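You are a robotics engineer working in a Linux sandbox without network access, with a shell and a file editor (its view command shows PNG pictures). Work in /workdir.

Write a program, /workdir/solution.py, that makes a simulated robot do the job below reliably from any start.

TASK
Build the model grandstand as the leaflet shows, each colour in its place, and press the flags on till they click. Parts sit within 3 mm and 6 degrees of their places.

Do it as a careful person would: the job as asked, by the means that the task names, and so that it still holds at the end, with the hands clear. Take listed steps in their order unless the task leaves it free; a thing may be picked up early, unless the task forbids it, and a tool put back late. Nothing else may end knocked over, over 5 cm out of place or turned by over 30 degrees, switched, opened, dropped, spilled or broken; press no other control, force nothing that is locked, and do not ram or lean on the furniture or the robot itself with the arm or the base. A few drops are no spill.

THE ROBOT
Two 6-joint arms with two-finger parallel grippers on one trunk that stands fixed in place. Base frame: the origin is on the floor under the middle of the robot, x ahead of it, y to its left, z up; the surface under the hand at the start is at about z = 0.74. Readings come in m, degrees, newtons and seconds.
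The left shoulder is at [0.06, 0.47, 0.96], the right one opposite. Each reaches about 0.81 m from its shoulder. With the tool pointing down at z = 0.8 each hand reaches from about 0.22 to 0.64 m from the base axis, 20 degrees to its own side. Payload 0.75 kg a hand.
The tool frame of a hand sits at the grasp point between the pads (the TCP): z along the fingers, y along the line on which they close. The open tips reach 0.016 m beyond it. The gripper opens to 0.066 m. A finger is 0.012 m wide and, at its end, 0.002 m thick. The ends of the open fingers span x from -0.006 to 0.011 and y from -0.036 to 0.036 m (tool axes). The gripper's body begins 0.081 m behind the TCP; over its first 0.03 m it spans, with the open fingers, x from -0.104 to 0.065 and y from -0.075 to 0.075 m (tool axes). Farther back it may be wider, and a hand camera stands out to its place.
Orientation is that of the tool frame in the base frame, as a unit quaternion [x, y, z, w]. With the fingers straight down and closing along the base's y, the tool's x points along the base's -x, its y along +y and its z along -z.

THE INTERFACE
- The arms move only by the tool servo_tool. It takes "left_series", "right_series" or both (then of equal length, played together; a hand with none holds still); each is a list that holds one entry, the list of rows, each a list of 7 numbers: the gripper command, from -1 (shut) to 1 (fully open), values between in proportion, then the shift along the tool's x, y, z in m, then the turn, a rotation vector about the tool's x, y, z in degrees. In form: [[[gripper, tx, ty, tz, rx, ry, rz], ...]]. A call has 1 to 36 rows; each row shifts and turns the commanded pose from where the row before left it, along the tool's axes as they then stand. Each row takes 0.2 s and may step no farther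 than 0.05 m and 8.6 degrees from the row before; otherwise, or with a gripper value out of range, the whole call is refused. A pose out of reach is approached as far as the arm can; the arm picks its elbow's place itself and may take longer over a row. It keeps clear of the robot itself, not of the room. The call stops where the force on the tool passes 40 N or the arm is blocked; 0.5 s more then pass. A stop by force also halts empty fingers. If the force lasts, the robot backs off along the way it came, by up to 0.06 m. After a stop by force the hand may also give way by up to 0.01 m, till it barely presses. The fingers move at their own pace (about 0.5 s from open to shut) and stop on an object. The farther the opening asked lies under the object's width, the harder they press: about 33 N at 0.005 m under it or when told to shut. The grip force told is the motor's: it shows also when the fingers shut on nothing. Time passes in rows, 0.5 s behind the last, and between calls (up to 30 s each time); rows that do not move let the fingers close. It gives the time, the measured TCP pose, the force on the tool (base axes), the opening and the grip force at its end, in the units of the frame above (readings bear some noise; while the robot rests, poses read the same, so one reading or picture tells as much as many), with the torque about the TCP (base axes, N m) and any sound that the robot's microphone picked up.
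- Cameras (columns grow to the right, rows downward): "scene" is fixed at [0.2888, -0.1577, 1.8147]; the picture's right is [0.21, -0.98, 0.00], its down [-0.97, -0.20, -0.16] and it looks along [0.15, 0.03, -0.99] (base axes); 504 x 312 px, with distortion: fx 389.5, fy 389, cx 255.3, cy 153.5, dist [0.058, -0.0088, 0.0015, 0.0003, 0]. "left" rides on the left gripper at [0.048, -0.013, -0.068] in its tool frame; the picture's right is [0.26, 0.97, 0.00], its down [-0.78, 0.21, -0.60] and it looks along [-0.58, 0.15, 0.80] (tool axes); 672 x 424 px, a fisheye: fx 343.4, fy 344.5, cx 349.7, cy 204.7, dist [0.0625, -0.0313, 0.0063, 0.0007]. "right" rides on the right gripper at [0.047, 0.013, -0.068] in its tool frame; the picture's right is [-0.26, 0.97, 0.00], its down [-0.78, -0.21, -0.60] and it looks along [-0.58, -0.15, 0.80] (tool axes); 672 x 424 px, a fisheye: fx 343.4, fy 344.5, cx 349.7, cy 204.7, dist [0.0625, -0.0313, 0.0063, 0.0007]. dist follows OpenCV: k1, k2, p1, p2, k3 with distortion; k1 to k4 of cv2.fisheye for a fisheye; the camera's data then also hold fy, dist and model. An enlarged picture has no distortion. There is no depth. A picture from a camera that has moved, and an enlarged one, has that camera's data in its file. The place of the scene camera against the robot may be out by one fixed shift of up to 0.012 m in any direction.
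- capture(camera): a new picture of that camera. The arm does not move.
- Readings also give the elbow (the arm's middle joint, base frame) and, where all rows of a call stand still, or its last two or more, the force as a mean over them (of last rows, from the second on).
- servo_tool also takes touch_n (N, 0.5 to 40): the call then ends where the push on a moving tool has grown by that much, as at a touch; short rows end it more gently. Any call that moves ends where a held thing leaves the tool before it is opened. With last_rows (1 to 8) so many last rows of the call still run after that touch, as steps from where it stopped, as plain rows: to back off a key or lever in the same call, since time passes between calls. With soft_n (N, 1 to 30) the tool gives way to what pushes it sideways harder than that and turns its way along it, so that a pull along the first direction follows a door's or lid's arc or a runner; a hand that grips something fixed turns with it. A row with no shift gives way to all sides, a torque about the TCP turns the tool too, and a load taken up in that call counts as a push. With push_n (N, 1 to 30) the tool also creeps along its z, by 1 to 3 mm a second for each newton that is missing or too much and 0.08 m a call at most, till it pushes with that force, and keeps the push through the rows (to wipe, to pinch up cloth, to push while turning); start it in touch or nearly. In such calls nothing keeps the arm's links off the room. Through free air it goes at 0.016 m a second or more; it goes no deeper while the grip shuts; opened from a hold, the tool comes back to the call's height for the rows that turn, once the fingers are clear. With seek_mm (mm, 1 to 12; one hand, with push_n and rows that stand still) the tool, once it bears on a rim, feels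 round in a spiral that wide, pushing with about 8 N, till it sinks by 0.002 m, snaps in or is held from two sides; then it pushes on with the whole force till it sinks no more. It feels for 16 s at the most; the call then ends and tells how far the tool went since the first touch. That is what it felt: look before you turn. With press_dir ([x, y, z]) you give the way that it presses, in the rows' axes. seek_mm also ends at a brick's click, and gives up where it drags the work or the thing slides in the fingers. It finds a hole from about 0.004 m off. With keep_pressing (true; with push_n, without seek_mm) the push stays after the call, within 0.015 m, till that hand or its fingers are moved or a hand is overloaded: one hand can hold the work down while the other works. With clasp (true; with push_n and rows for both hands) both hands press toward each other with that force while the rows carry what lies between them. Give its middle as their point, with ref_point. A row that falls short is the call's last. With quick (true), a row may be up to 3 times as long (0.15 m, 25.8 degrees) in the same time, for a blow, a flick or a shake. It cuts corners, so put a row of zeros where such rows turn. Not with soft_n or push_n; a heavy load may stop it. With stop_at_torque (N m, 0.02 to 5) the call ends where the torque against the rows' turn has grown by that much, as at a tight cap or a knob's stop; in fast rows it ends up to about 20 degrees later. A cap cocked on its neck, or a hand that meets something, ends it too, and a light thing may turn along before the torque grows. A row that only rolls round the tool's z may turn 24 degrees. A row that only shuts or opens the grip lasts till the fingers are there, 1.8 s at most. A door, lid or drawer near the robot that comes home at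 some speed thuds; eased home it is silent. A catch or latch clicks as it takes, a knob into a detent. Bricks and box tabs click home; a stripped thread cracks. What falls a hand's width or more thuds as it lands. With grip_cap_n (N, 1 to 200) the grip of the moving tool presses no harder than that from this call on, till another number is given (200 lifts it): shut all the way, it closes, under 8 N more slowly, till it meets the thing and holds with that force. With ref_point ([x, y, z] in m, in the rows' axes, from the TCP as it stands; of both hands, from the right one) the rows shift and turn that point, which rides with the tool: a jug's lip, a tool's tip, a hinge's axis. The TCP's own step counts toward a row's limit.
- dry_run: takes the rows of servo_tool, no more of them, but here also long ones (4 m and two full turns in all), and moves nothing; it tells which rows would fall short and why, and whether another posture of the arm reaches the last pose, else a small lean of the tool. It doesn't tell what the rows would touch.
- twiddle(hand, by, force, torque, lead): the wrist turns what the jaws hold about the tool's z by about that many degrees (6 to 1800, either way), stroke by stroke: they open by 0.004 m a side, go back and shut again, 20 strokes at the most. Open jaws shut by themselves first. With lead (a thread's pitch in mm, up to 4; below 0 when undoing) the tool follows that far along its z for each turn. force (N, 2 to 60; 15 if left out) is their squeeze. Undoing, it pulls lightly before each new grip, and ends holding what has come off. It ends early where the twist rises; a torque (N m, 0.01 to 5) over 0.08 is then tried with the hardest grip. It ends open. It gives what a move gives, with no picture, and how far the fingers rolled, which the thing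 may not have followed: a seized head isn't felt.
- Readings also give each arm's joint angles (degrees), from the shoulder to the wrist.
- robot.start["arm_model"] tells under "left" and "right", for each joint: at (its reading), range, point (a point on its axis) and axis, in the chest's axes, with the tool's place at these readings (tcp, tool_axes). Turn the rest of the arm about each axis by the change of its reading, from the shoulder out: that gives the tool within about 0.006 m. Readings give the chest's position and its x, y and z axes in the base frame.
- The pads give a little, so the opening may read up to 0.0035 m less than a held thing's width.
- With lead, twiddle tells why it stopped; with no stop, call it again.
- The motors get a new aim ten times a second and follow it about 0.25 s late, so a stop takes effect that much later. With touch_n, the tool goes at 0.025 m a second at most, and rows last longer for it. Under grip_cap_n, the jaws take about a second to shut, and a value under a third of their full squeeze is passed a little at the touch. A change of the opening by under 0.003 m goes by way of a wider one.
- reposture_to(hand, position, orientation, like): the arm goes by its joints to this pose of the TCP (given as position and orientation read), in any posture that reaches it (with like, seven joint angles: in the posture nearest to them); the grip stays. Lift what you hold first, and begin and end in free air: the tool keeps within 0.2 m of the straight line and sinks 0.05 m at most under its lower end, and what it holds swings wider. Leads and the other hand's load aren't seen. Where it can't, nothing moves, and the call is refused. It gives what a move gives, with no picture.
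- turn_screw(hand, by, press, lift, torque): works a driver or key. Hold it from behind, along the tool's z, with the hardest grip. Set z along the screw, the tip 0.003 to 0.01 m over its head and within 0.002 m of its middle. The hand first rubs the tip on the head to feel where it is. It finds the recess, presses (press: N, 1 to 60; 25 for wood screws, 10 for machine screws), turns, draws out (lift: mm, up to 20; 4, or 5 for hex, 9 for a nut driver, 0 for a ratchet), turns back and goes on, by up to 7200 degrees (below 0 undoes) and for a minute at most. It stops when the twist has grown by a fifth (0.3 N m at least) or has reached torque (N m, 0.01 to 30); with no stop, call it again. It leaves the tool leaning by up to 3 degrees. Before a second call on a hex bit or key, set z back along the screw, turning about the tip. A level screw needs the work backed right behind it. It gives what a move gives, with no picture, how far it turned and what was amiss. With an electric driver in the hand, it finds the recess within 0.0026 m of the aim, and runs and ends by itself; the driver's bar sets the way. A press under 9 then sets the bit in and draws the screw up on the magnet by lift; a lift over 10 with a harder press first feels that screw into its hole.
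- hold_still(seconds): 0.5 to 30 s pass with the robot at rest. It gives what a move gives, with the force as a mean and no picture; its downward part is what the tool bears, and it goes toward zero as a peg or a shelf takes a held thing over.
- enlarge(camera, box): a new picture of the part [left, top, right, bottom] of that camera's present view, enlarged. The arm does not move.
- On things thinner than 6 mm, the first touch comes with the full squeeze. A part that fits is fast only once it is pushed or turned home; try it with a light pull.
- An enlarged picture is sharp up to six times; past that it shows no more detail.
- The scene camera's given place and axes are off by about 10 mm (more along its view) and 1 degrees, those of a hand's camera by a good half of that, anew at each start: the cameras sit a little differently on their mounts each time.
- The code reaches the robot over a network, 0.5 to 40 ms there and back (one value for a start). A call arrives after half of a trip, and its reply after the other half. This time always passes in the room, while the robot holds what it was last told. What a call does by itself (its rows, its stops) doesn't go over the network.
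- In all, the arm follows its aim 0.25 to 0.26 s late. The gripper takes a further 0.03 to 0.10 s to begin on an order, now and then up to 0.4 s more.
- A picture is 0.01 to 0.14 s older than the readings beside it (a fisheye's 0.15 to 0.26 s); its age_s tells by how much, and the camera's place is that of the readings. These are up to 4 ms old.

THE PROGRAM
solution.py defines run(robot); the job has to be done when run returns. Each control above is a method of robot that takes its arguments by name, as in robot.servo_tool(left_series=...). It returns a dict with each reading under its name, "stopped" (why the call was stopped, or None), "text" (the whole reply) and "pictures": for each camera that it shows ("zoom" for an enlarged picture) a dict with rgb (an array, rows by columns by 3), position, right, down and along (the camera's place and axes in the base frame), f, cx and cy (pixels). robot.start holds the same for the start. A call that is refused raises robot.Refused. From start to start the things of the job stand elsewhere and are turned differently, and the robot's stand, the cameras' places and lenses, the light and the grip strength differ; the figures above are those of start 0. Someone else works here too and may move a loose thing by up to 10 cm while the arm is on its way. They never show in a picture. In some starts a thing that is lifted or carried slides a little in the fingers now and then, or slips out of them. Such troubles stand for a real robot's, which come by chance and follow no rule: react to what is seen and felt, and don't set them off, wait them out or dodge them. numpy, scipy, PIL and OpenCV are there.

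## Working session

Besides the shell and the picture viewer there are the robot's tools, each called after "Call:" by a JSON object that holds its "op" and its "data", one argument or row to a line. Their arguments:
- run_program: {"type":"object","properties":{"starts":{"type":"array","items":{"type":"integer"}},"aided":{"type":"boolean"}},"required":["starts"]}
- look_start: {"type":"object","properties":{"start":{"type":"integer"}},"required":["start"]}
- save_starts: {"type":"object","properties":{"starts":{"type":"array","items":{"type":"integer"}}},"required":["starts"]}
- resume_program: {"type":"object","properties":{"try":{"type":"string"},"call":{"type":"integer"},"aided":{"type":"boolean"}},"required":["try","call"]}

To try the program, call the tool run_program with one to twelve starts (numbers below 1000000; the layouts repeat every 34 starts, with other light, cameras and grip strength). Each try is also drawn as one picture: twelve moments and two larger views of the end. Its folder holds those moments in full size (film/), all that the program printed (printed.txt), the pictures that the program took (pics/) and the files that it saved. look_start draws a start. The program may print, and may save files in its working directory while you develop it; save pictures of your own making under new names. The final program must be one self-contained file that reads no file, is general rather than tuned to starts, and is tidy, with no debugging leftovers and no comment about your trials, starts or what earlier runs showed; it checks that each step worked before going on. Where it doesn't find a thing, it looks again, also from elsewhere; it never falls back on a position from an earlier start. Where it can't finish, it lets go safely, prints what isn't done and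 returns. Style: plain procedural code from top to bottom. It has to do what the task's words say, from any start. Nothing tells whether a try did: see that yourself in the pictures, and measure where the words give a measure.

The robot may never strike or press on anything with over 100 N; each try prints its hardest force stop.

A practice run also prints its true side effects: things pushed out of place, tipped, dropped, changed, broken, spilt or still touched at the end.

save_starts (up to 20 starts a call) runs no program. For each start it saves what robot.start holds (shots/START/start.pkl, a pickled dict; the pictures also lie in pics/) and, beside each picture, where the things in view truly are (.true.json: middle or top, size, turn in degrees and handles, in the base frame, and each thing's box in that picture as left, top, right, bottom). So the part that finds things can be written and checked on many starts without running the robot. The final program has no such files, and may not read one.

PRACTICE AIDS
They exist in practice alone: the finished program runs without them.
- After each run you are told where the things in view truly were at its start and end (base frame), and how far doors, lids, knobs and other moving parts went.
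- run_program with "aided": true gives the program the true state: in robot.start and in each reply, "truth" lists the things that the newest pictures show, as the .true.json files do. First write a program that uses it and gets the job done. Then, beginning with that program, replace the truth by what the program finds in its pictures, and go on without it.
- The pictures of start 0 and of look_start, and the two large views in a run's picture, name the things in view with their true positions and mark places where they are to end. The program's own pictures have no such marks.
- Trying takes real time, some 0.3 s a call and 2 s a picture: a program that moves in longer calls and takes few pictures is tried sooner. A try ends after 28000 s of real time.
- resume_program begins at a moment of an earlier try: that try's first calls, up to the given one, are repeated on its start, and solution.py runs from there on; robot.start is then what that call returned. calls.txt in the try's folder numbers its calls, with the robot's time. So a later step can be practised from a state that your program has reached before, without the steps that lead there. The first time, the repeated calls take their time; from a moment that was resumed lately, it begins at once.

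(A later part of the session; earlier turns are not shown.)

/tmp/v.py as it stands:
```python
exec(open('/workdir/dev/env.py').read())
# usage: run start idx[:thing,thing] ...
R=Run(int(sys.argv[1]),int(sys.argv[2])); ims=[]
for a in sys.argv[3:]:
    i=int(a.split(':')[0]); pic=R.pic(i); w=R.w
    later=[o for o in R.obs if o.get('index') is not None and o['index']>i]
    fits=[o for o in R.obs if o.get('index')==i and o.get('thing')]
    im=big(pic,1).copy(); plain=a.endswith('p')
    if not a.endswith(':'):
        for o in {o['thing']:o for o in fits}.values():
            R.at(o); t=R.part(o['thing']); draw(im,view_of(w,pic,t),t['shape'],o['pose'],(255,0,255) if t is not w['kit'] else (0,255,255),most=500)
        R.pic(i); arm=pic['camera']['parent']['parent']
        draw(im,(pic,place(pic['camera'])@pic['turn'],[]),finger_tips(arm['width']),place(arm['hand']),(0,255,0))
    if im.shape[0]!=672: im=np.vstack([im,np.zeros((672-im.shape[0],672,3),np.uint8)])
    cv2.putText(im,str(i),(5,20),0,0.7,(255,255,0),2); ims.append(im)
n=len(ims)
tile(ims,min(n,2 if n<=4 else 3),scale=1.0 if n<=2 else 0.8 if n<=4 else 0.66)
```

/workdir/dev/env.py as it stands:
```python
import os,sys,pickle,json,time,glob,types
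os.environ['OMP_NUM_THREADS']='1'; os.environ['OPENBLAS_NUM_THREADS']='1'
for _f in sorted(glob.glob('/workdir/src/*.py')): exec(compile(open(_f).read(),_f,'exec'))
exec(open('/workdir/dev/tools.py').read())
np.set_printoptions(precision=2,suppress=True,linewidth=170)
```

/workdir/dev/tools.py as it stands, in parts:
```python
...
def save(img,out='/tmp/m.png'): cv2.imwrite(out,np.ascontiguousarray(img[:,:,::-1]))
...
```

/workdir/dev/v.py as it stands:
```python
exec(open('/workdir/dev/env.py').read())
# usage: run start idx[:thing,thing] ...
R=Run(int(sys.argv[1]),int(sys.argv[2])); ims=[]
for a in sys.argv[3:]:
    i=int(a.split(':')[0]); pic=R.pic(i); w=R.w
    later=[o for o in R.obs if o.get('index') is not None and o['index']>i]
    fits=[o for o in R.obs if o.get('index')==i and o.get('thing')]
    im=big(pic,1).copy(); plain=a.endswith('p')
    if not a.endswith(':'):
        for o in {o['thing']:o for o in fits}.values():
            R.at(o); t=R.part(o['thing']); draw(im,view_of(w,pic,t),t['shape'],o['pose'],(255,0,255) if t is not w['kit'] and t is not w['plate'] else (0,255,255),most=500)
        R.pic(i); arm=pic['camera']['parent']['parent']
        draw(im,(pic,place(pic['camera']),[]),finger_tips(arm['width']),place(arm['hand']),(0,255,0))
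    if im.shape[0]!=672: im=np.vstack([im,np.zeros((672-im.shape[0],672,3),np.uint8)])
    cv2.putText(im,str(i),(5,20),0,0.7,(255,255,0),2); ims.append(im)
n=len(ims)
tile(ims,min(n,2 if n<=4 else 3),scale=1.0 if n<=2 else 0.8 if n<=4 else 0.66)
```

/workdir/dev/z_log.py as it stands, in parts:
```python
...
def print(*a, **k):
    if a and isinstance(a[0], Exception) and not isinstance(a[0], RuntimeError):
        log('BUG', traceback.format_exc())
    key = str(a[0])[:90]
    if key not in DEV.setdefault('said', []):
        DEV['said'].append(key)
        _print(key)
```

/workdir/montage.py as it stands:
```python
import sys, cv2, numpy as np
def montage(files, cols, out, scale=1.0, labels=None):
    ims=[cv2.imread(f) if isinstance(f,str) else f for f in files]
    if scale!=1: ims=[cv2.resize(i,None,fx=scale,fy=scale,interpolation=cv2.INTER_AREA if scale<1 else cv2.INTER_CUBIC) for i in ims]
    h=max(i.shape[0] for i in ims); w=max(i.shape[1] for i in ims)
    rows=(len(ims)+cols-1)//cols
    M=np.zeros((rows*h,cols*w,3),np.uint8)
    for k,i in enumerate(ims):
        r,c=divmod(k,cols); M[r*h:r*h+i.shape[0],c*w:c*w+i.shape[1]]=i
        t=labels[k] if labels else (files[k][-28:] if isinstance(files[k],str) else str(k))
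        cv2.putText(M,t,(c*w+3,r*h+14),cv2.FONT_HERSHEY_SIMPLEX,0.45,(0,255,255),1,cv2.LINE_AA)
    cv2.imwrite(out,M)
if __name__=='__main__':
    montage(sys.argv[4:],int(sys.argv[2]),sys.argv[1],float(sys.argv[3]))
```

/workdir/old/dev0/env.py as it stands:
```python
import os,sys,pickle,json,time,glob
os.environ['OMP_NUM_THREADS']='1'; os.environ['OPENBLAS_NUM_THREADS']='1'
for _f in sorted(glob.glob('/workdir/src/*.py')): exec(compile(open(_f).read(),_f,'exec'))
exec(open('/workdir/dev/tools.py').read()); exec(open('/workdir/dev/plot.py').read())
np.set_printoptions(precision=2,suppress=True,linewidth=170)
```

View /workdir/runs/029_start39/film.png

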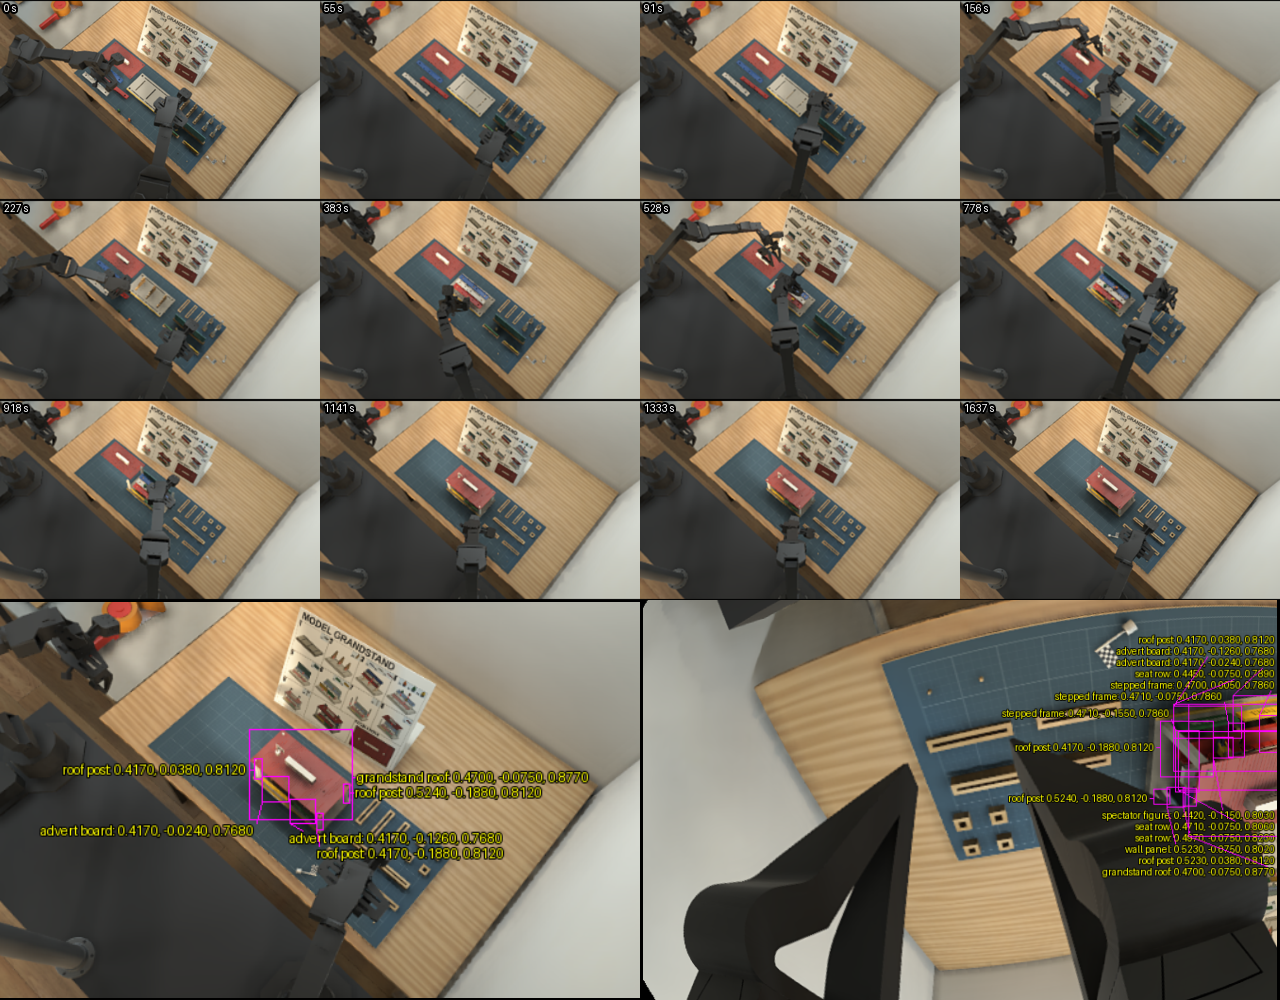

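```bash
cd /workdir && cat src/i_plan.py && cat src/d_parts.py
```

```text
# ---------------------------------------------------------------- choosing grasps

KINDS = ("build", "rest", "park", "hand")
MAT_SPOTS = np.array([(x, y, MAT) for x in (-160, -120, -30, 60) for y in range(-380, 400, 54)]) * MM


def places_along(a, b):
    """Places for a finger's pad between two edges."""
    insets = np.array([3, 4.5] if b - a < 0.02 else [4.5, 8]) * MM
    insets = insets[insets < (b - a) / 2 - 0.7 * MM]
    return np.r_[a + insets, b - insets, np.linspace(a, b, 2 * int((b - a) / 0.035) + 3)[1:-1]]


def with_room(shape, grasps):
    """Those grasps in which the open hand keeps off the part, each with how far it backs off to be clear of it."""
    for back in (0, 0.012, 0.03):
        clouds = hand_clouds(grasps["G"] @ pose((0, 0, -back)), grasps["width"] + 2 * GAP)
        grasps = some(grasps, clearance(clouds, shape["bulk"]) > 2.2 * MM)
    skin = swept(inv(grasps["G"]), shape["skin"])
    between = np.where(np.abs(skin[..., 0] - PAD[0]) < 0.02, 0.016 - skin[..., 2], 0).max(1)
    return dict(grasps, back=np.maximum(between + 0.012, 0.03))


def grasps_of(shape):
    """All useful ways to pinch a part squarely: the tool's pose in the part's frame, the width between the fingers
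    and a cost."""
    if "grasps" in shape:
        return shape["grasps"]
    pad = np.array([(-4.7, 0, 3.3), (4.7, 0, 3.3), (-3, 0, -2), (3, 0, -2), (0, 0, 1)]) * MM
    found = []
    for *spans, axis, turn, penalty in shape["pinches"]:
        low, high = np.array(spans).T * MM
        lines = [places_along(a, b) for a, b in zip(low, high)]
        lines[axis] = [(low[axis] + high[axis]) / 2]
        facing = np.roll(np.eye(3), axis - 1, axis=0)
        R = np.concatenate([facing @ about(1, np.arange(0, 360, 15.0)) @ about(2, flip) for flip in (0.0, 180.0)])
        Gs = poses(R, np.array(list(itertools.product(*lines)))[:, None]).reshape(-1, 4, 4)
        inside = np.delete(np.minimum(swept(Gs, pad) - low, high - swept(Gs, pad)), axis, -1).min(-1)
        Gs = pose(turn=(0, 0, turn)) @ Gs
        cost = penalty + np.mean(np.clip(1 - inside / (2 * MM), 0, 2.5) ** 2, 1)
        cost += np.sum(((Gs[:, :3, 3] - shape["hold"][0]) / shape["hold"][1]) ** 2, 1)
        keep = cost < cost.min() + 3.5
        found.append((Gs[keep] @ pose(-PAD), np.full(keep.sum(), high[axis] - low[axis]), cost[keep]))
    Gs, width, cost = map(np.concatenate, zip(*found))
    shape["grasps"] = with_room(shape, dict(G=Gs, width=width, cost=cost, square=Gs, narrow=width))
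    return shape["grasps"]


def slanted_grasps(shape):
    """Pinches that meet the part's faces at a slant. Each keeps the square one, and its width, that it may end as."""
    square, found = grasps_of(shape), []
    square = some(square, square["cost"] < square["cost"].min() + 1.5)
    for slant, axis, back in itertools.product((-24, -12, 12, 24), np.eye(3)[::2], (0, 2.5 * MM)):
        Gs = square["G"] @ pose(PAD, slant * axis) @ pose(-PAD - back * UP)
        x, y, z = np.moveaxis(swept(inv(Gs), shape["skin"]) - PAD, -1, 0)
        touched = (np.abs(x) < 7 * MM) & (np.abs(z + 5 * MM) < 9 * MM)
        low, high = np.where(touched, y, 0).min(1), np.where(touched, y, 0).max(1)
        Gs[:, :3, 3] += Gs[:, :3, 1] * (low + high)[:, None] / 2
        cost = square["cost"] + 2 + abs(slant) / 6 + 0.5 * back / MM
        found.append(some(dict(square, G=Gs, width=np.maximum(high - low, square["width"]), cost=cost), high - low > 0.9 * square["width"]))
    return with_room(shape, {key: np.concatenate([each[key] for each in found]) for key in square})


def some(grasps, ids):
    return {key: value[ids] for key, value in grasps.items()}


def reach_costs(arm, Ts, back, lift):
    """What it costs the arm to come to each tool pose from behind and to leave it upward; infinite out of reach."""
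    body = np.concatenate([piece["corners"] for piece, side, _ in gripper() if not side])
    cost = np.full(Ts.shape[:-2], np.inf)
    above = (Ts[..., 2, :3] @ body.T).min(-1) + Ts[..., 2, 3] > TABLE_TOP + 5 * MM
    Ts, back = Ts[above], np.broadcast_to(back, above.shape)[above]
    q, room = joints_for(arm, Ts)
    room = np.min([room] + [joints_for(arm, T)[1] for T in (Ts @ poses(np.eye(3), -back[:, None] * UP), raised(Ts, lift))], 0)
    stretch = 2 * np.exp((14 + arm["bend"] - q[:, 2]).clip(None, 0) / 14)
    cost[above] = np.where(room > 0, 1.2 * np.exp(-room.clip(0) / 6) + stretch + 0.6 * (1 + Ts[:, 2, 2]), np.inf)
    return cost


def room_on_way(arm, Ts, grasps, lift, solids):
    """How near the hand comes to the solids on that way."""
    wide = grasps["width"] + 2 * GAP
    room = clearance(arm_clouds(arm, Ts, wide), solids)
    for share, height in ((0.3, 0), (0.6, 0), (1, 0), (0, lift / 2), (0, lift)):
        fits = room > -1 * MM
        if fits.any():
            on_way = raised(Ts @ poses(np.eye(3), -share * grasps["back"][:, None] * UP), height)[fits]
            room[fits] = np.minimum(room[fits], clearance(arm_clouds(arm, on_way, (wide if share else grasps["width"])[fits]), solids) - 2 * MM * share)
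    return room


def room_costs(arm, Ts, grasps, lift, solids):
    """What it costs that the hand comes near other things, above all near those that a touch would tip over."""
    room = room_on_way(arm, Ts, grasps, lift, solids)
    cost = np.where(room > -1 * MM, 2.5 * np.exp(-room / (1.5 * MM)) + np.exp(-room / (8 * MM)), np.inf)
    fits, frail = np.isfinite(cost), [s for s in solids if s["frail"]]
    if frail and fits.any():
        cost[fits] += 10 * np.exp(-room_on_way(arm, Ts[fits], some(grasps, fits), lift, frail) / (4 * MM))
    return cost


def costs_at(arm, T, grasps, lift, solids, most=500):
    """For each grasp, what it costs the arm to take the part from the pose T, or to leave it there."""
    Ts = T @ grasps["G"]
    cost = reach_costs(arm, Ts, grasps["back"], lift)
    order = np.argsort(cost + grasps["cost"])[:np.isfinite(cost).sum()]
    out = np.full(len(Ts), np.inf)
    for first in range(0, len(order), 300):
        if np.isfinite(out).sum() < most:
            ids = order[first:first + 300]
            out[ids] = cost[ids] + room_costs(arm, Ts[ids], some(grasps, ids), lift, solids)
    return out


def alike(Gs, G, turn):
    """Which of the grasps pinch the part near where G does, and are turned less than about so many degrees from it."""
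    apart = np.linalg.norm(Gs[:, :3, 3] + Gs[:, :3, :3] @ PAD - moved(G, PAD), axis=1)
    return (np.abs(Gs[:, :3, :3] - G[:3, :3]).max((1, 2)) < np.radians(turn)) & (apart < 0.02)


def varied(grasps, cost, count):
    """The cheapest grasps, passing over those much like a cheaper one."""
    cost, ids = cost.copy(), []
    while len(ids) < count and np.isfinite(cost).any():
        ids.append(cost.argmin())
        cost[alike(grasps["G"], grasps["G"][ids[-1]], 6)] = np.inf
    return np.array(ids, int)


def goals_of(part):
    return [part["goal"] @ pose(turn=(0, 0, turn)) for turn in part["shape"]["turns"]]


def lift_of(part):
    return part["shape"]["sink"] + 18 * MM


def free_spots(world, part, solids):
    """Poses in which the part can rest on clear places of the mat."""
    shape = part["shape"]
    rests = [rest for rest in shape["rests"] if shape["stands"] or rest[2, 2] < 0.9]
    Ts = poses(about(2, np.arange(0, 360, 30.0)), MAT_SPOTS[:, None]).reshape(-1, 1, 4, 4) @ rests
    Ts = place(world["kit"]) @ Ts.reshape(-1, 4, 4)
    return Ts[clearance([(swept(Ts, shape["skin"]), 0.0)], standing(world, solids)) > 0.018]


def vacant_places(world, part):
    """The places on the base plate that wait for parts of the same shape."""
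    return np.array([place(other["support"]) @ goal for other in world["parts"] for goal in goals_of(other)
                     if other["shape"] is part["shape"] and other is not part and not other["built"]]).reshape(-1, 4, 4)


def air_spots(part):
    """Poses in free air between the two arms."""
    turns = Rotation.create_group("I").as_matrix()
    turns = np.concatenate([about(2, np.arange(0, 360, 30.0)), turns])
    middles = np.array([(x, y, z) for x in (0.32, 0.4) for y in (-0.08, 0.0, 0.08) for z in (0.87, 0.93)])
    return (poses(turns, middles[:, None]) @ pose(-part["shape"]["middle"])).reshape(-1, 4, 4)


def hands_apart(first, second):
    """The room between two hands on one part, for each pair of their grasps."""
    room = np.zeros((len(first["G"]), len(second["G"])))
    for k, (G, width, back) in enumerate(zip(first["G"], first["width"], first["back"])):
        solids = gripper_solids(G, width + GAP) + gripper_solids(G @ pose((0, 0, -back / 2)), width + 2 * GAP)
        room[k] = np.min([clearance(hand_clouds(second["G"] @ poses(np.eye(3), -share * second["back"][:, None] * UP),
                                                second["width"] + 2 * GAP), solids) for share in (0, 0.5, 1)], 0)
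    return room


def best_relay(part, giver, first, taker, second, spots, kind, solids):
    """The cheapest way to pass the part from one of the first grasps to one of the second, at one of the spots.
    A part that can't tip over may be let go a little above the mat."""
    in_air, drop = kind == "hand", 3 * MM * (kind == "rest" and not part["shape"]["frail"])
    first, second = (some(grasps, varied(grasps, grasps["cost"], 60 if in_air else 120)) for grasps in (first, second))
    if not (len(first["G"]) and len(second["G"]) and len(spots)):
        return dict(kind=kind, cost=np.inf)
    pair = first["cost"][:, None] + second["cost"]
    if in_air:
        room = hands_apart(first, second)
        pair = pair + 1.5 + np.where(room > 2 * MM, 3 * np.exp(-room / (6 * MM)), np.inf)
    lift = 0.0 if in_air else lift_of(part)
    give, take = (reach_costs(arm, spots[:, None] @ grasps["G"], grasps["back"], lift) for arm, grasps in ((giver, first), (taker, second)))
    extra = 1.5 + (1 - spots[:, 2, 2]) * (0.3 if in_air else 1)
    best = dict(cost=np.inf)
    bounds = np.array([(pair + a[:, None] + b).min() for a, b in zip(give, take)]) + extra
    for k in np.argsort(bounds)[:60]:
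        if bounds[k] + 0.8 >= best["cost"]:
            break
        if in_air and clearance([(swept(spots[k:k + 1], part["shape"]["skin"]), 0.0)], solids)[0] < 0.025:
            continue
        for arm, grasps, cost, spot in ((giver, first, give[k], raised(spots[k], drop)), (taker, second, take[k], spots[k])):
            ids = np.flatnonzero(np.isfinite(cost))
            cost[ids] += room_costs(arm, spot @ grasps["G"][ids], some(grasps, ids), lift, solids)
        total = pair + give[k][:, None] + take[k] + extra[k]
        i, j = np.unravel_index(total.argmin(), total.shape)
        if total[i, j] < best["cost"]:
            best = dict(cost=total[i, j], arm=giver, grasp=some(first, i), spot=spots[k], taker=taker, regrasp=some(second, j))
    return dict(best, kind=kind)


def relays(world, part, takes, costs_on, solids):
    """Plans that change the grip: the part is rested, parked in a vacant place or handed over, and then taken
    with a grasp that has the given costs from there on."""
    places = dict(rest=free_spots(world, part, solids), park=vacant_places(world, part), hand=air_spots(part))
    return [best_relay(part, arm, own, taker, dict(grasps_of(part["shape"]), cost=cost), spots, kind, solids)
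            for taker, cost in zip(world["arms"], costs_on) for arm, own in takes for kind, spots in places.items()
            if kind != "hand" or arm is not taker]


def ways_to_take(world, part, grasps, solids):
    """For each arm that can take the part, or for the one that holds it, the grasps with their costs."""
    for arm in world["arms"]:
        if arm["held"] is part:
            return [(arm, some(dict(arm["grasp"], G=inv(part["local"]), cost=np.float64(0)), None))]
    costs = [grasps["cost"] + costs_at(arm, place(part), grasps, lift_of(part), solids, 1500) for arm in world["arms"]]
    return [(arm, some(dict(grasps, cost=cost), np.isfinite(cost))) for arm, cost in zip(world["arms"], costs) if np.isfinite(cost).any()]


def plan(world, part, good_enough, kinds=KINDS):
    """How to get a part on toward its place: the arm and the grasp that take it, the spot to bring it to, and the
    cost, which is infinite if there is no way. Unless it can go straight there at a cost that is good enough,
    changes of grip are weighed too, after them slanted grasps, and last any move that leaves it easier to take."""
    def wary(grasps):
        return dict(grasps, cost=grasps["cost"] + 2 * sum(alike(grasps["G"], G, 22) for G in part["failed"]))

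    def best():
        return min([each for each in plans if each["kind"] in kinds], key=lambda each: each["cost"], default=dict(cost=np.inf))

    grasps, solids, lift = wary(grasps_of(part["shape"])), obstacles(world, part), lift_of(part)
    goals = [place(part["support"]) @ goal for goal in goals_of(part)]
    takes, plans = ways_to_take(world, part, grasps, solids), []
    for (arm, own), goal in itertools.product(takes, goals):
        cost = own["cost"] + costs_at(arm, goal, own, lift, solids, 200)
        plans.append(dict(cost=cost.min(), arm=arm, grasp=some(own, cost.argmin()), spot=goal, kind="build"))
    socketed = not part["shape"]["stands"] and part["parent"] is world["kit"] and place(part)[2, 2] > 0.9
    if best()["cost"] > good_enough:
        placing = grasps["cost"] + [np.min([costs_at(arm, goal, grasps, lift, solids, 400) for goal in goals], 0) for arm in world["arms"]]
        plans += relays(world, part, takes, placing, solids)
        if best()["cost"] > 18 and part["parent"] is world["kit"] and not socketed:
            slanted = ways_to_take(world, part, wary(slanted_grasps(part["shape"])), solids)
            plans += relays(world, part, slanted, placing, solids)
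            takes += slanted
    if best()["cost"] > (20 if part["shape"]["stands"] else 30) and not socketed:
        handy = np.where((grasps["G"][:, 2, 2] < -0.6) | (not part["shape"]["stands"]), 12 + grasps["cost"], np.inf)
        plans += relays(world, part, takes, [handy] * 2, solids)
    return best()


# ---------------------------------------------------------------- the gripper (mm, tool axes)

PAD = np.array([3.2, 0, 12]) * MM
GAP = 4 * MM
OPEN = 66 * MM


@functools.cache
def gripper():
    """The shut gripper in pieces: each with its solid, the side to which it opens and the step of its skin."""
    pieces = []
    for side in (-1, 1):
        sections = [(z, xs, side * np.array(ys)) for z, xs, ys in (
            (16, (-1.7, 8.2), (0, 1.8)), (-2, (-8.2, 11.9), (1.7, 9.7)),
            (-38, (-21, 19), (5.2, 25.5)), (-75, (-27, 19.5), (8, 28.5)))]
        pieces += [(loft(*sections[k:k + 2]), side, step) for k, step in enumerate((4, 9, 14))]
        pieces.append((solid([(20 + 8.8 * np.cos(a), side * y, -50 + 8.8 * np.sin(a))
                              for a in np.arange(6) * np.pi / 3 for y in (6, 26)]), side, 14))
    body = (box((-34, 27), (-77, 77), (-100, -73)), box((27, 62), (-28, 28), (-115, -70)),
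            box((-105, -34), (-30, 30), (-145, -81)), box((-38, 38), (-42, 42), (-240, -100)))
    return pieces + [(piece, 0, step) for piece, step in zip(body, (22, 22, 24, 34))]


@functools.cache
def gripper_skin():
    """For each piece of the shut gripper: points on it, the side to which it opens and the room that it needs."""
    return [(skin_of(piece, step * MM), side, (0.4 * step - 1.2) * MM) for piece, side, step in gripper()]


def finger_tips(width):
    """The outline of the finger tips, by which a camera finds its place on the hand."""
    half = width / 2 / MM
    model = make_model([loft((16, (-1.7, 8.2), side * (half + np.array([0, 1.8]))),
                             (-20, (-14.5, 15.4), side * (half + np.array([3.5, 17.6])))) for side in (-1, 1)])
    keep = model["at"][:, 2] > -16 * MM
    model = {key: value if key == "solids" else value[keep] for key, value in model.items()}
    return dict(model, crease=np.zeros(keep.sum(), bool), black=True)


# ---------------------------------------------------------------- the kit (mm; x to the back, y to the left)

TABLE_TOP = 0.74
MAT, TABLE = -17.7, -23.7
SLOTS = (-80, 0, 80)
CORNERS = ((53, 113), (-53, 113), (53, -113), (-53, -113))
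FRAME_STANDS = ((75, -180), (75, -232), (75, -284))
POST_STANDS = ((45, -345), (100, -345), (45, -397), (100, -397))
WALL_STAND = (-20, -290)
BOARD_STANDS = ((-82, -355), (-82, -220))
SINK = 12


def kit_shape():
    """The mat with the stands of the parts; the origin is where the middle of the base plate's top is at first."""
    stands = [(at, 45.3, 9.4, 7.4) for at in FRAME_STANDS] + [(at, 11.3, 11.3, 13.5) for at in POST_STANDS]
    stands += [(WALL_STAND, 8.3, 103.5, 19.5)] + [(at, 8.4, 52.4, 7.4) for at in BOARD_STANDS]
    solids = [box((-193, 133), (-428, 428), (TABLE, MAT - 0.15))]
    solids += [column(*at, [(z, half_x, half_y) for z in (MAT, MAT + height)]) for at, half_x, half_y, height in stands]
    pegs = [column(-145, y, [(MAT, 4, 4), (MAT + 9, 4, 4)]) for y in (-324, -384)]
    return dict(make_model(solids), bulk=solids + pegs, paints=["mat"] + ["wood"] * len(solids[1:] + pegs))


def plate_shape():
    solids = [box((-66, 66), (-126, 126), (MAT, 0))]
    marks = [edge for y in SLOTS for edge in rim(0, y, 0, 39.2, 3.2)] + rim(53, 0, 0, 2.2, 97.2)
    marks += [edge for y in (-51, 51) for edge in rim(-53, y, 0, 2.2, 46.2)]
    marks += [edge for x, y in CORNERS for edge in rim(x, y, 0, 5.2, 5.2)]
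    return dict(make_model(solids, marks), bulk=solids, paints=["white"])


def room_solids():
    """The table and the wall at its right end, around the kit's origin."""
    return [box((-225, 480), (-600, 600), (TABLE - 40, TABLE)), box((-900, 900), (-800, -603), (-100, 900))]


def leaflet_shape():
    """The sheet, with x up its face, and the dark picture in its corner; its bulk takes in its stand."""
    return dict(make_model([box((0, 297), (-210, 210), (-3, 0))], 3 * rim(45, -125.5, 0, 34, 66.5)),
                bulk=[box((-10, 305), (-218, 218), (-130, 8))], paints=["any"])


def rests_of(solids, middle):
    """The poses in which a body can lie on the plane z = 0, with its middle over the origin."""
    weight = np.average([s["middle"] for s in solids], 0, [ConvexHull(s["corners"]).volume for s in solids])
    hull, rests = ConvexHull(np.concatenate([s["corners"] for s in solids])), []
    heights = -hull.equations @ np.r_[weight, 1]
    for k in np.argsort(heights):
        down = hull.equations[k, :3]
        stable = (hull.equations @ np.r_[weight + heights[k] * down, 1]).max() < 0.02 * MM
        if stable and heights[k] < 3 * heights.min() + 3 * MM and all(down @ T[2, :3] > -0.9 for T in rests):
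            R = Rotation.align_vectors([-UP], [down])[0].as_matrix()
            rests.append(poses(R, np.r_[-(R @ middle)[:2], -hull.equations[k, 3]]))
    return rests


def part_shape(solids, marks, bulk, pinches, hold, sink, turns=(0,), stands=False):
    """A part: its edges; its bulk, as solids with their paints; its pinches, as (xs, ys, zs, axis that the
    fingers close along, turn about z, cost); the best place to hold it with the distances that matter; how deep
    it sinks into its place; the turns about z that leave it the same; and whether it stands by itself."""
    shape = dict(make_model(solids, marks), bulk=[s for s, _ in bulk], paints=[paint for _, paint in bulk],
                 pinches=pinches, hold=np.array(hold) * MM, sink=sink * MM, turns=turns, stands=stands)
    corners = np.concatenate([s["corners"] for s in shape["bulk"]])
    middle = (corners.min(0) + corners.max(0)) / 2
    radius = np.linalg.norm(corners - middle, axis=1).max()
    skin = np.concatenate([skin_of(s, 3 * MM + radius / 12) for s in shape["bulk"]])
    return dict(shape, corners=corners, middle=middle, radius=radius, frail=radius < 0.04, skin=skin, rests=rests_of(shape["bulk"], middle),
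                feet=corners[corners[:, 2] < 0.1 * MM], scatter=scattered(shape["bulk"], 160),
                levers=np.linalg.norm(np.cross((corners - middle)[:, None], np.eye(3)), axis=-1).max(0))


def panel_shape(half_length, height):
    faces = (-2, 2), (-half_length, half_length)
    panel = column(0, 0, [(0, 1, half_length - 1), (1.7, 2, half_length), (height, 2, half_length)])
    pinches = [(*faces, (SINK + 2, height), 0, 0, 0)] + [((-6, 6), faces[1], (0, height), 2, 0, 3)] * (height < 55)
    return part_shape([panel], [], [(box(*faces, (0, height)), "own")], pinches, ((0, 0, height - 12), (50, 40, 25)), SINK)


def frame_shape():
    steps = ((-39, 28), (-13, 45), (13, 62))
    solids = [column(0, 0, [(0, 37.8, 1.8), (1.7, 39, 3), (28, 39, 3)]),
              box((-13, 39), (-3, 3), (28, 45)), box((13, 39), (-3, 3), (45, 62))]
    solids += [column(x + 13, 0, [(z, 4, 3), (z + 4.6, 4, 3), (z + 7, 2.4, 1.4)]) for x, z in steps]
    bulk = [(box((x, x + 26), (-3, 3), (0, z)), "own") for x, z in steps]
    bulk += [(box((x + 9, x + 17), (-3, 3), (z, z + 7)), "own") for x, z in steps]
    pinches = [((x, 39), (-3, 3), (SINK + 2, z), 1, 0, 0) for x, z in steps]
    pinches += [((x + 7, x + 19), (-6.5, 6.5), (0, z + 7), 2, 0, 4) for x, z in steps[:2]]
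    pinches += [((-13, 39), (-6.5, 6.5), (28, 45), 0, 0, 4), ((13, 39), (-6.5, 6.5), (45, 62), 0, 0, 4)]
    return part_shape(solids, [], bulk, pinches, ((0, 0, 28), (25, 25, 25)), SINK)


def row_shape(peg):
    plank = (-12, 12), (-100, 100), (0, 9)
    solids = [box(*plank), column(0, peg, [(9, 2.5, 2.5), (14.2, 2.5, 2.5), (16, 1.3, 1.3)])]
    solids += [pebble((8.9, 11.9), (y - 9, y + 9), (7.7, 19), 1) for y in range(-90, 100, 20)]
    marks = [edge for y in SLOTS for edge in rim(0, y, 9, 4.45, 3.45) + rim(0, y, 0, 4.45, 3.45, -UP)]
    bulk = [(box(*plank), "own"), (box((9, 12), (-99, 99), (9, 19)), "own"),
            (box((-2.5, 2.5), (peg - 2.5, peg + 2.5), (9, 16)), "own")]
    return part_shape(solids, marks, bulk, [((-12, 12), (-72, 72), (2.5, 13), 0, 0, 0)], ((0, 0, 6.5), (50, 35, 3)), 7, stands=True)


def figure_shape():
    hips, torso = ((-6, 6), (-6.9, 6.9), (0, 8.3)), ((-4.5, 5.5), (-7.5, 7.5), (7.6, 21.1))
    head = [(24.5 + 4.2 * np.sin(a), 4.2 * np.cos(a)) for a in np.radians((-60, -20, 15, 50, 80))]
    solids = [pebble(*hips, 1.3), pebble(*torso, 2.4), lathe(0, 0, head, 12), box((-6.4, -2), (-2.9, 2.9), (25.4, 26.1))]
    for side in (-1, 1):
        solids.append(pebble((-12, -4), (0.6 * side, 6.5 * side), (0.2, 5.6), 1.8))
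        solids.append(rounded([(0, 6.4 * side, 18), (-7, 5 * side, 7.6)], 1.9))
    bulk = [(box(*hips), "navy"), (box((-12, -6), (-6.5, 6.5), (0, 5.6)), "navy"), (box(*torso), "own"),
            (lathe(0, 0, [(21.1, 3), (24.3, 4), (27.8, 2.5)], 6), "own")]
    pinches = [(*torso, 1, 0, 0), (*torso, 0, 0, 0.5), (*hips, 1, 0, 0.5)]
    pinches += [((-4, 4), (-8.2, 8.2), torso[2], 1, turn, 3 + abs(turn) / 20) for turn in (-45, -30, -15, 15, 30, 45)]
    return part_shape(solids, [], bulk, pinches, ((0.5, 0, 13.5), (8, 8, 8)), 7, stands=True)


def post_shape():
    solids = [column(0, 0, [(0, 3.8, 3.8), (1.8, 5, 5), (112, 5, 5)]),
              column(0, 0, [(112, 3, 3), (116.5, 3, 3), (121, 1.15, 1.15)])]
    shaft = (-5, 5), (-5, 5), (30, 112)
    bulk = [(box((-5, 5), (-5, 5), (0, 112)), "own"), (box((-3, 3), (-3, 3), (112, 121)), "own")]
    pinches = [(*shaft, 0, 0, 0), (*shaft, 1, 0, 0)]
    return part_shape(solids, [], bulk, pinches, ((0, 0, 85), (5, 5, 60)), SINK, (0, 90, 180, 270))


def roof_shape():
    plate, sign = box((-63, 63), (-124, 124), (0, 4)), ((-8, 8), (-48, 48), (4, 26))
    pins = [lathe(0, y, [(4, 2.5), (11.3, 2.5), (13.1, 1.3)], 12) for y in (-81, 81)]
    marks = [edge for x, y in CORNERS for edge in rim(x, y, 4, 3.5, 3.5) + rim(x, y, 0, 3.5, 3.5, -UP)]
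    bulk = [(plate, "own"), (box(*sign), "white")] + [(column(0, y, [(4, 2.5, 2.5), (13, 2.5, 2.5)]), "own") for y in (-81, 81)]
    return part_shape([plate, box(*sign)] + pins, marks, bulk, [(*sign, 0, 0, 0)], ((0, 0, 12), (20, 20, 15)), 9, (0, 180), True)


def flag_shape():
    cloth = box((-0.6, 0.6), (-25.6, -1.6), (37, 53))
    solids = [lathe(0, 0, [(0, 6.5), (12.9, 6.5)], 16), lathe(0, 0, [(12.9, 1.65), (54, 1.65)], 8), cloth]
    bulk = [(column(0, 0, [(0, 6.4, 6.4), (13, 6.4, 6.4)]), "own"), (box((-1.5, 1.5), (-1.5, 1.5), (13, 54)), "own"), (cloth, "own")]
    pinches = [((-6.5, 6.5), (-6.5, 6.5), (0, 13), 0, turn, 0) for turn in (0, 90)]
    return part_shape(solids, [], bulk, pinches, ((0, 0, 7), (4, 4, 6)), 9, stands=True)
```

```bash
cd /workdir && python dev/v.py 029 39 41 667 692 696 && grep -n "STEP\|PLAN" runs/029_start39/log.txt | tail -50 | cut -c1-170
```

```text
1508: 628 1009.1 PLAN left flag right 3.3 pad [ 0.  0. 10.] w 13.0 tilt 30 az -149 build  
1537: 642 1035.4 PLAN left flag right 1.2 pad [-0.19 -0.44 10.23] w 13.0 tilt 30 az -150 build  
1588: 662 1069.5 STEP right flag
1589: 662 1069.5 PLAN right flag right 19.9 pad [ 2.  -0.   6.5] w 13.0 tilt 5 az 82 rest [ 286. -222.  754.   97.  -56.   86.] 
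1617: 677 1102.0 PLAN right flag right 18.6 pad [ 2.19 -0.2   5.01] w 13.0 tilt 6 az 81 rest [ 286. -222.  754.   97.  -56.   86.] 
1648: 685 1118.3 STEP right flag
1649: 685 1118.3 PLAN right flag right 19.7 pad [ 2.  -0.   6.5] w 13.0 tilt 6 az 119 rest [ 286. -222.  754.   97.  -56.   86.] 
1681: 696 1138.3 PLAN right flag right 18.6 pad [2.68 0.18 6.65] w 13.0 tilt 6 az 117 rest [ 286. -222.  754.   97.  -56.   86.] 
1704: 704 1149.0 STEP right flag
1705: 704 1149.0 PLAN right flag right 19.7 pad [ 2.  -0.   6.5] w 13.0 tilt 6 az 119 rest [ 286. -222.  754.   97.  -56.   86.] 
1737: 715 1170.9 PLAN right flag right 18.5 pad [2.85 0.17 6.71] w 13.0 tilt 6 az 120 rest [ 286. -222.  754.   97.  -56.   86.] 
1768: 723 1182.0 STEP right flag
1769: 723 1182.0 PLAN right flag right 19.7 pad [ 2.  -0.   6.5] w 13.0 tilt 6 az 119 rest [ 286. -222.  754.   97.  -56.   86.] 
1800: 733 1202.0 PLAN right flag right 18.6 pad [1.93 0.1  5.69] w 13.0 tilt 7 az 114 rest [ 286. -222.  754.   97.  -56.   86.] 
1831: 741 1212.9 STEP right flag
1832: 741 1212.9 PLAN right flag right 19.7 pad [ 2.  -0.   6.5] w 13.0 tilt 6 az 119 rest [ 286. -222.  754.   97.  -56.   86.] 
1866: 754 1236.0 PLAN right flag right 18.5 pad [2.93 0.17 6.53] w 13.0 tilt 6 az 119 rest [ 286. -222.  754.   97.  -56.   86.] 
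1897: 762 1247.0 STEP right flag
1898: 762 1247.0 PLAN right flag right 19.7 pad [ 2.  -0.   6.5] w 13.0 tilt 6 az 119 rest [ 286. -222.  754.   97.  -56.   86.] 
1930: 773 1268.0 PLAN right flag right 18.7 pad [1.84 0.16 6.73] w 13.0 tilt 6 az 123 rest [ 286. -222.  754.   97.  -56.   86.] 
1953: 781 1278.3 STEP right flag
1954: 781 1278.3 PLAN right flag right 19.7 pad [ 2.  -0.   6.5] w 13.0 tilt 6 az 119 rest [ 286. -222.  754.   97.  -56.   86.] 
1987: 793 1301.7 PLAN right flag right 18.8 pad [1.54 0.13 6.85] w 13.0 tilt 6 az 120 rest [ 286. -222.  754.   97.  -56.   86.] 
2018: 801 1313.0 STEP right flag
2019: 801 1313.0 PLAN right flag right 19.7 pad [ 2.  -0.   6.5] w 13.0 tilt 6 az 119 rest [ 286. -222.  754.   97.  -56.   86.] 
2051: 812 1337.2 PLAN right flag right 18.7 pad [1.7  0.14 6.15] w 13.0 tilt 6 az 121 rest [ 286. -222.  754.   97.  -56.   86.] 
2074: 820 1348.0 STEP right flag
2075: 820 1348.0 PLAN right flag right 19.7 pad [ 2.  -0.   6.5] w 13.0 tilt 6 az 119 rest [ 286. -222.  754.   97.  -56.   86.] 
2107: 831 1371.6 PLAN right flag right 19.0 pad [0.66 0.11 6.45] w 13.0 tilt 6 az 126 rest [ 286. -222.  754.   97.  -56.   86.] 
2138: 839 1383.0 STEP right flag
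2139: 839 1383.0 PLAN right flag right 19.7 pad [ 2.  -0.   6.5] w 13.0 tilt 6 az 119 rest [ 286. -222.  754.   97.  -56.   86.] 
2173: 852 1408.9 PLAN right flag right 18.6 pad [2.14 0.15 7.41] w 13.0 tilt 5 az 128 rest [ 286. -222.  754.   97.  -56.   86.] 
2204: 860 1420.2 STEP right flag
2205: 860 1420.2 PLAN right flag right 19.7 pad [ 2.  -0.   6.5] w 13.0 tilt 6 az 119 rest [ 286. -222.  754.   97.  -56.   86.] 
2237: 871 1443.1 PLAN right flag right 18.7 pad [1.57 0.14 6.88] w 13.0 tilt 6 az 125 rest [ 286. -222.  754.   97.  -56.   86.] 
2268: 879 1454.4 STEP right flag
2269: 879 1454.4 PLAN right flag right 19.7 pad [ 2.  -0.   6.5] w 13.0 tilt 6 az 119 rest [ 286. -222.  754.   97.  -56.   86.] 
2300: 889 1477.4 PLAN right flag right 18.5 pad [2.92 0.12 5.11] w 13.0 tilt 6 az 120 rest [ 286. -222.  754.   97.  -56.   86.] 
2331: 897 1489.0 STEP right flag
2332: 897 1489.0 PLAN right flag right 19.7 pad [ 2.  -0.   6.5] w 13.0 tilt 6 az 119 rest [ 286. -222.  754.   97.  -56.   86.] 
2363: 907 1512.8 PLAN right flag right 18.6 pad [2.32 0.1  7.  ] w 13.0 tilt 6 az 125 rest [ 286. -222.  754.   97.  -56.   86.] 
2386: 915 1523.7 STEP right flag
2387: 915 1523.7 PLAN right flag right 19.7 pad [ 2.  -0.   6.5] w 13.0 tilt 6 az 119 rest [ 286. -222.  754.   97.  -56.   86.] 
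2419: 926 1547.5 PLAN right flag right 18.7 pad [1.85 0.11 6.17] w 13.0 tilt 6 az 120 rest [ 286. -222.  754.   97.  -56.   86.] 
2450: 934 1558.9 STEP right flag
2451: 934 1558.9 PLAN right flag right 19.7 pad [ 2.  -0.   6.5] w 13.0 tilt 6 az 119 rest [ 286. -222.  754.   97.  -56.   86.] 
2483: 945 1582.5 PLAN right flag right 18.7 pad [1.61 0.11 6.89] w 13.0 tilt 6 az 122 rest [ 286. -222.  754.   97.  -56.   86.] 
2506: 953 1593.3 STEP right flag
2507: 953 1593.3 PLAN right flag right 19.7 pad [ 2.  -0.   6.5] w 13.0 tilt 6 az 119 rest [ 286. -222.  754.   97.  -56.   86.] 
2544: 968 1621.9 PLAN right flag right 18.6 pad [2.6  0.17 6.54] w 13.0 tilt 6 az 124 rest [ 286. -222.  754.   97.  -56.   86.] 
```

View /tmp/m.png

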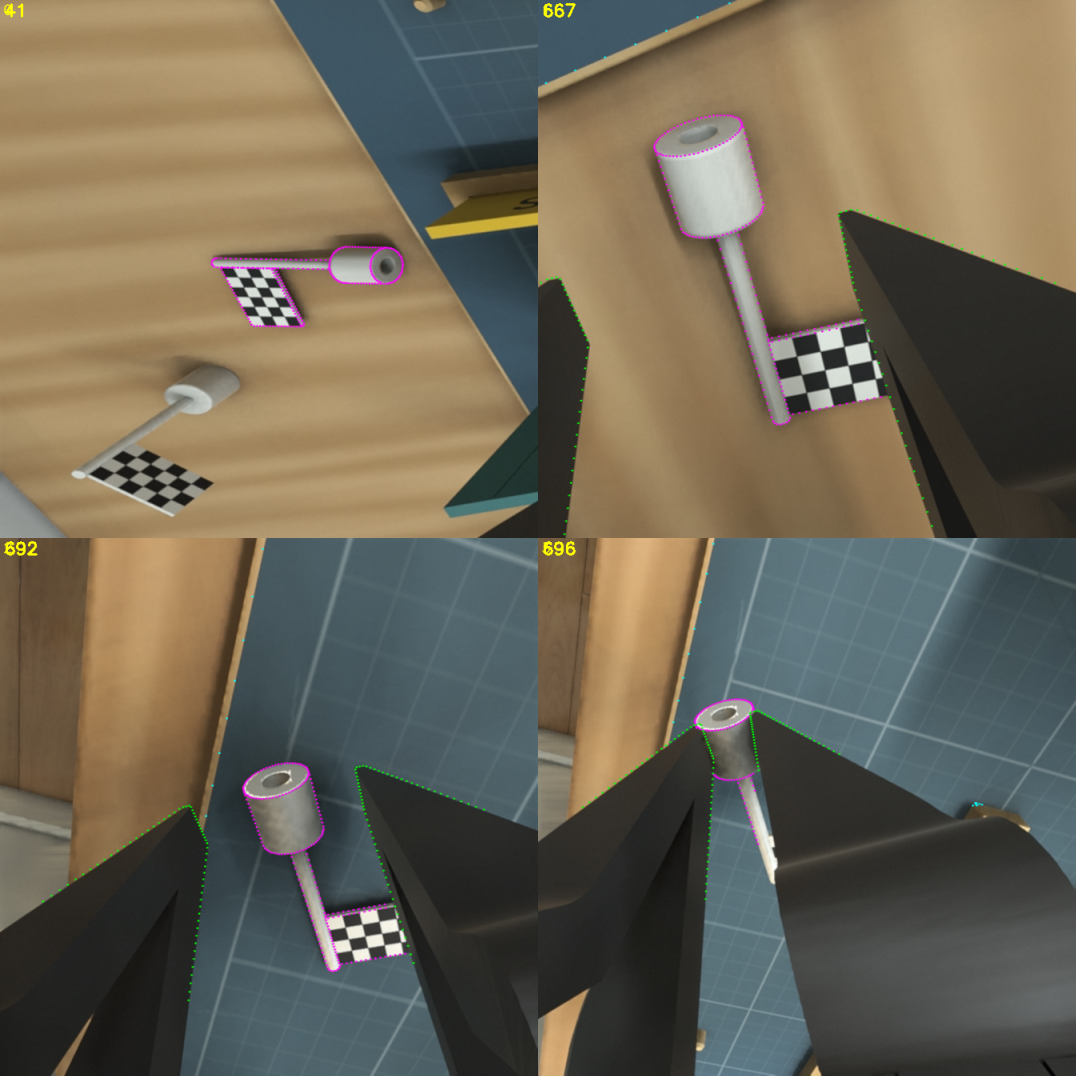

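```bash
cd /workdir && cat dev/env.py && head -c 3000 runs/029_start39/printed.txt; ls runs/029_start39/pics | head -5; ls shots | head -30
```

```text
import os,sys,pickle,json,time,glob,types
os.environ['OMP_NUM_THREADS']='1'; os.environ['OPENBLAS_NUM_THREADS']='1'
for _f in sorted(glob.glob('/workdir/src/*.py')): exec(compile(open(_f).read(),_f,'exec'))
exec(open('/workdir/dev/tools.py').read())
np.set_printoptions(precision=2,suppress=True,linewidth=170)
not done: the right flag is not in its place
000_left.json
000_left.png
000_right.json
000_right.png
000_scene.json
0
1
10
11
12
13
14
15
16
17
18
19
2
3
4
5
6
7
8
9
```

```bash
cd /workdir && cat dev/tools.py | head -150; cat > /tmp/c.py <<'E'
from PIL import Image
im=Image.open('/workdir/runs/029_start39/pics/000_scene.png'); print(im.size)
im.resize((1512,936),Image.LANCZOS).save('/tmp/m.png')
E
python /tmp/c.py
```

```text
sys.path.insert(0,'/workdir')
from montage import montage
def loadpic(run,idx,start=None):
    d=glob.glob('/workdir/runs/%03d_start%s'%(run,'*' if start is None else start))[0]
    f=glob.glob(d+'/pics/%03d_*.json'%idx)[0]
    c=json.load(open(f)); c={k:(np.array(v) if isinstance(v,list) else v) for k,v in c.items()}
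    c['rgb']=cv2.imread(f[:-4]+'png')[:,:,::-1].copy(); return c
def save(img,out='/tmp/m.png'): cv2.imwrite(out,np.ascontiguousarray(img[:,:,::-1]))
def tile(ims,cols,out='/tmp/m.png',scale=1.0,labels=None): montage([np.ascontiguousarray(i[:,:,::-1]) for i in ims],cols,out,scale,labels)
def draw(img,view,model,T,col=(255,0,255),sc=1,most=1500):
    ids,c,_=visible_edges(view,model,T,most)
    if len(ids):
        for u,v in outline(view,model,T,ids,c)['uv']: cv2.circle(img,(int(((u+.5)*sc-.5)*16),int(((v+.5)*sc-.5)*16)),10,col,-1,cv2.LINE_AA,4)
    return img
def big(pic,sc=1,gam=1):
    im=cv2.resize(pic['rgb'],None,fx=sc,fy=sc,interpolation=cv2.INTER_CUBIC)
    return im if gam==1 else (255*(im/255.)**gam).astype(np.uint8)
def rundata(run,start='*'):
    d=glob.glob('/workdir/runs/%03d_start%s'%(run,start))[0]; out=list(pickle.load(open(d+'/data.pkl','rb')))
    if out[0] is None:
        out[0]=[]; f=open(d+'/obs.pkl','rb')
        try:
            while True: out[0].append(pickle.load(f))
        except EOFError: pass
    return out
def tw(T): return twist_of(T)*np.r_[[1000]*3,[57.3]*3]
def truth(s):
    out={}
    for f in glob.glob('/workdir/shots/%d/pics/*.true.json'%s):
        for t in json.load(open(f))['things']: out[(t['name'],tuple(t['centre']))]=t
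    return list(out.values())
def true_kit(s):
    fr=max([t['centre'] for t in truth(s) if 'frame' in t['name']],key=lambda c:c[1]); return pose([fr[0]-0.075,fr[1]+0.18,0.7637])
def fake_world(s):
    return make_world(types.SimpleNamespace(start=pickle.load(open('/workdir/shots/%d/start.pkl'%s,'rb'))))
def _restore(world, st):
    if len(st[0])==len(world['things'])-1:
        sh=lambda i: i if i is None or i<7 else i+1
        L=[dict(s,**{k:sh(s[k]) for k in ('parent','held') if k in s}) for s in st[0]]
        for s in L[7:]:
            if s.get('built') and s['parent']==6: s['parent']=7
        L.insert(7,dict(local=np.eye(4),parent=6)); C=st[1]
        if C is not None:
            C=np.insert(np.insert(C.astype(float),[56]*6,0,0),[56]*6,0,1); C[56:62,56:62]=CREEP
        st=L,C
    for t, s in zip(world['things'], st[0]):
        t.update(s)
        for k in ('parent', 'held'):
            if k in s: t[k] = None if s[k] is None else world['things'][s[k]]
    if st[1] is not None: world['cov'] = block_diag(st[1].astype(float),np.zeros((len(world['cov'])-len(st[1]),)*2))
class Run:
    def __init__(s,run,start):
        s.run,s.start=run,start; s.obs,s.moves,s.final,st=rundata(run,start)
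        s.w=make_world(types.SimpleNamespace(start=st)); s.taken={o['index']:o for o in s.obs if o.get('thing') is None and 'pin' not in o}
        _restore(s.w,s.final)
        files=sorted(int(os.path.basename(f).split('_')[0]) for f in glob.glob('/workdir/runs/%03d_start%s/pics/*.png'%(run,start)))
        files=[f for f in files if f>0]; s.file=dict(zip(sorted(s.taken)[::-1],files[::-1]))
    def part(s,name): return next(t for t in s.w['things'] if t.get('name')==name)
    def pic(s,i,restore=True):
        o=s.taken[i]
        if restore: _restore(s.w,o['state'])
        return dict(loadpic(s.run,s.file[i],s.start),camera=s.w['arms'][o['arm']]['camera'],index=i)
    def at(s,o): _restore(s.w,o['state'])
def truth_world(s):
    w=fake_world(s); K=true_kit(s); w['kit'].update(local=K,known=True); P=w['parts']
    for a in w['arms']: a['joints']=joints_for(a,home(a))[0]; locate(a)
    T=truth(s); 
    def setp(p,t):
        z=t['centre'][2]-K[2,3]; R=pose(turn=(0,0,t['yaw']+90))
        if t.get('tilt',0)>60: R=R@pose(turn=(0,90,0))
        p.update(known=True,local=pose(np.array(t['centre'])-K[:3,3])@R@pose(-p['shape']['middle']))
        low=moved(p['local'],p['shape']['corners'])[:,2].min(); p['local'][2,3]+=ground(w,p['local'][:3,3])-low
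    tr=[]
    for f in glob.glob('/workdir/shots/%d/pics/*.true.json'%s):
        l=json.load(open(f))['things']
        if len([t for t in l if 'row' in t['name']])>len([t for t in tr if 'row' in t['name']]) : tr=l
    for p,t in zip(P[3:6],[t for t in tr if 'row' in t['name']]): setp(p,t)
    for p,t in zip(P[6:9],[t for t in T if 'figure' in t['name']]): setp(p,t)
    r=[t for t in T if 'grandstand roof' in t['name']]
    if r: setp(P[16],r[0])
    else: P[16].update(known=True,local=pose((0.058,0.28,MAT*MM)))
    if glob.glob('/workdir/runs/015_start%d'%s):
        R=Run(15,s)
        for k in (17,18):
            if R.w['parts'][k]['known']: P[k].update(known=True,local=R.w['parts'][k]['local'])
    w['leaflet']['local']=pose((0,{15:-0.05,16:0.06,1:-0.08}.get(s,0),0))@w['leaflet']['local']
    return w
def gdesc(T):
    z=T[:3,2]; return 'tilt %d az %d'%(np.degrees(np.arccos(-z[2])),np.degrees(np.arctan2(z[1],z[0])))
def pdesc(w,p,pl):
    g=pl['grasp']; s='%s %.1f pad %s %s'%(pl['arm']['name'][0].upper(),pl['cost'],np.round(moved(g['G'],PAD)*1000).astype(int).tolist(),gdesc(place(p)@g['G']))
    if pl['kind']=='build': return s+' > '+gdesc(pl['spot']@g['G'])
    return s+' '+pl['kind']+' '+pl['taker']['name'][0]+' '+str(np.round(tw(pl['spot'])).astype(int).tolist())
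def at_step(run,start,index,name=None):
    R=Run(run,start); o=[o for o in R.obs if o.get('step') and o['index']==index][0]; R.at(o)
    for a,g in zip(R.w['arms'],o['grasps']): a['grasp']=g
    return R,R.w,R.part(o['step'])
(504, 312)
```

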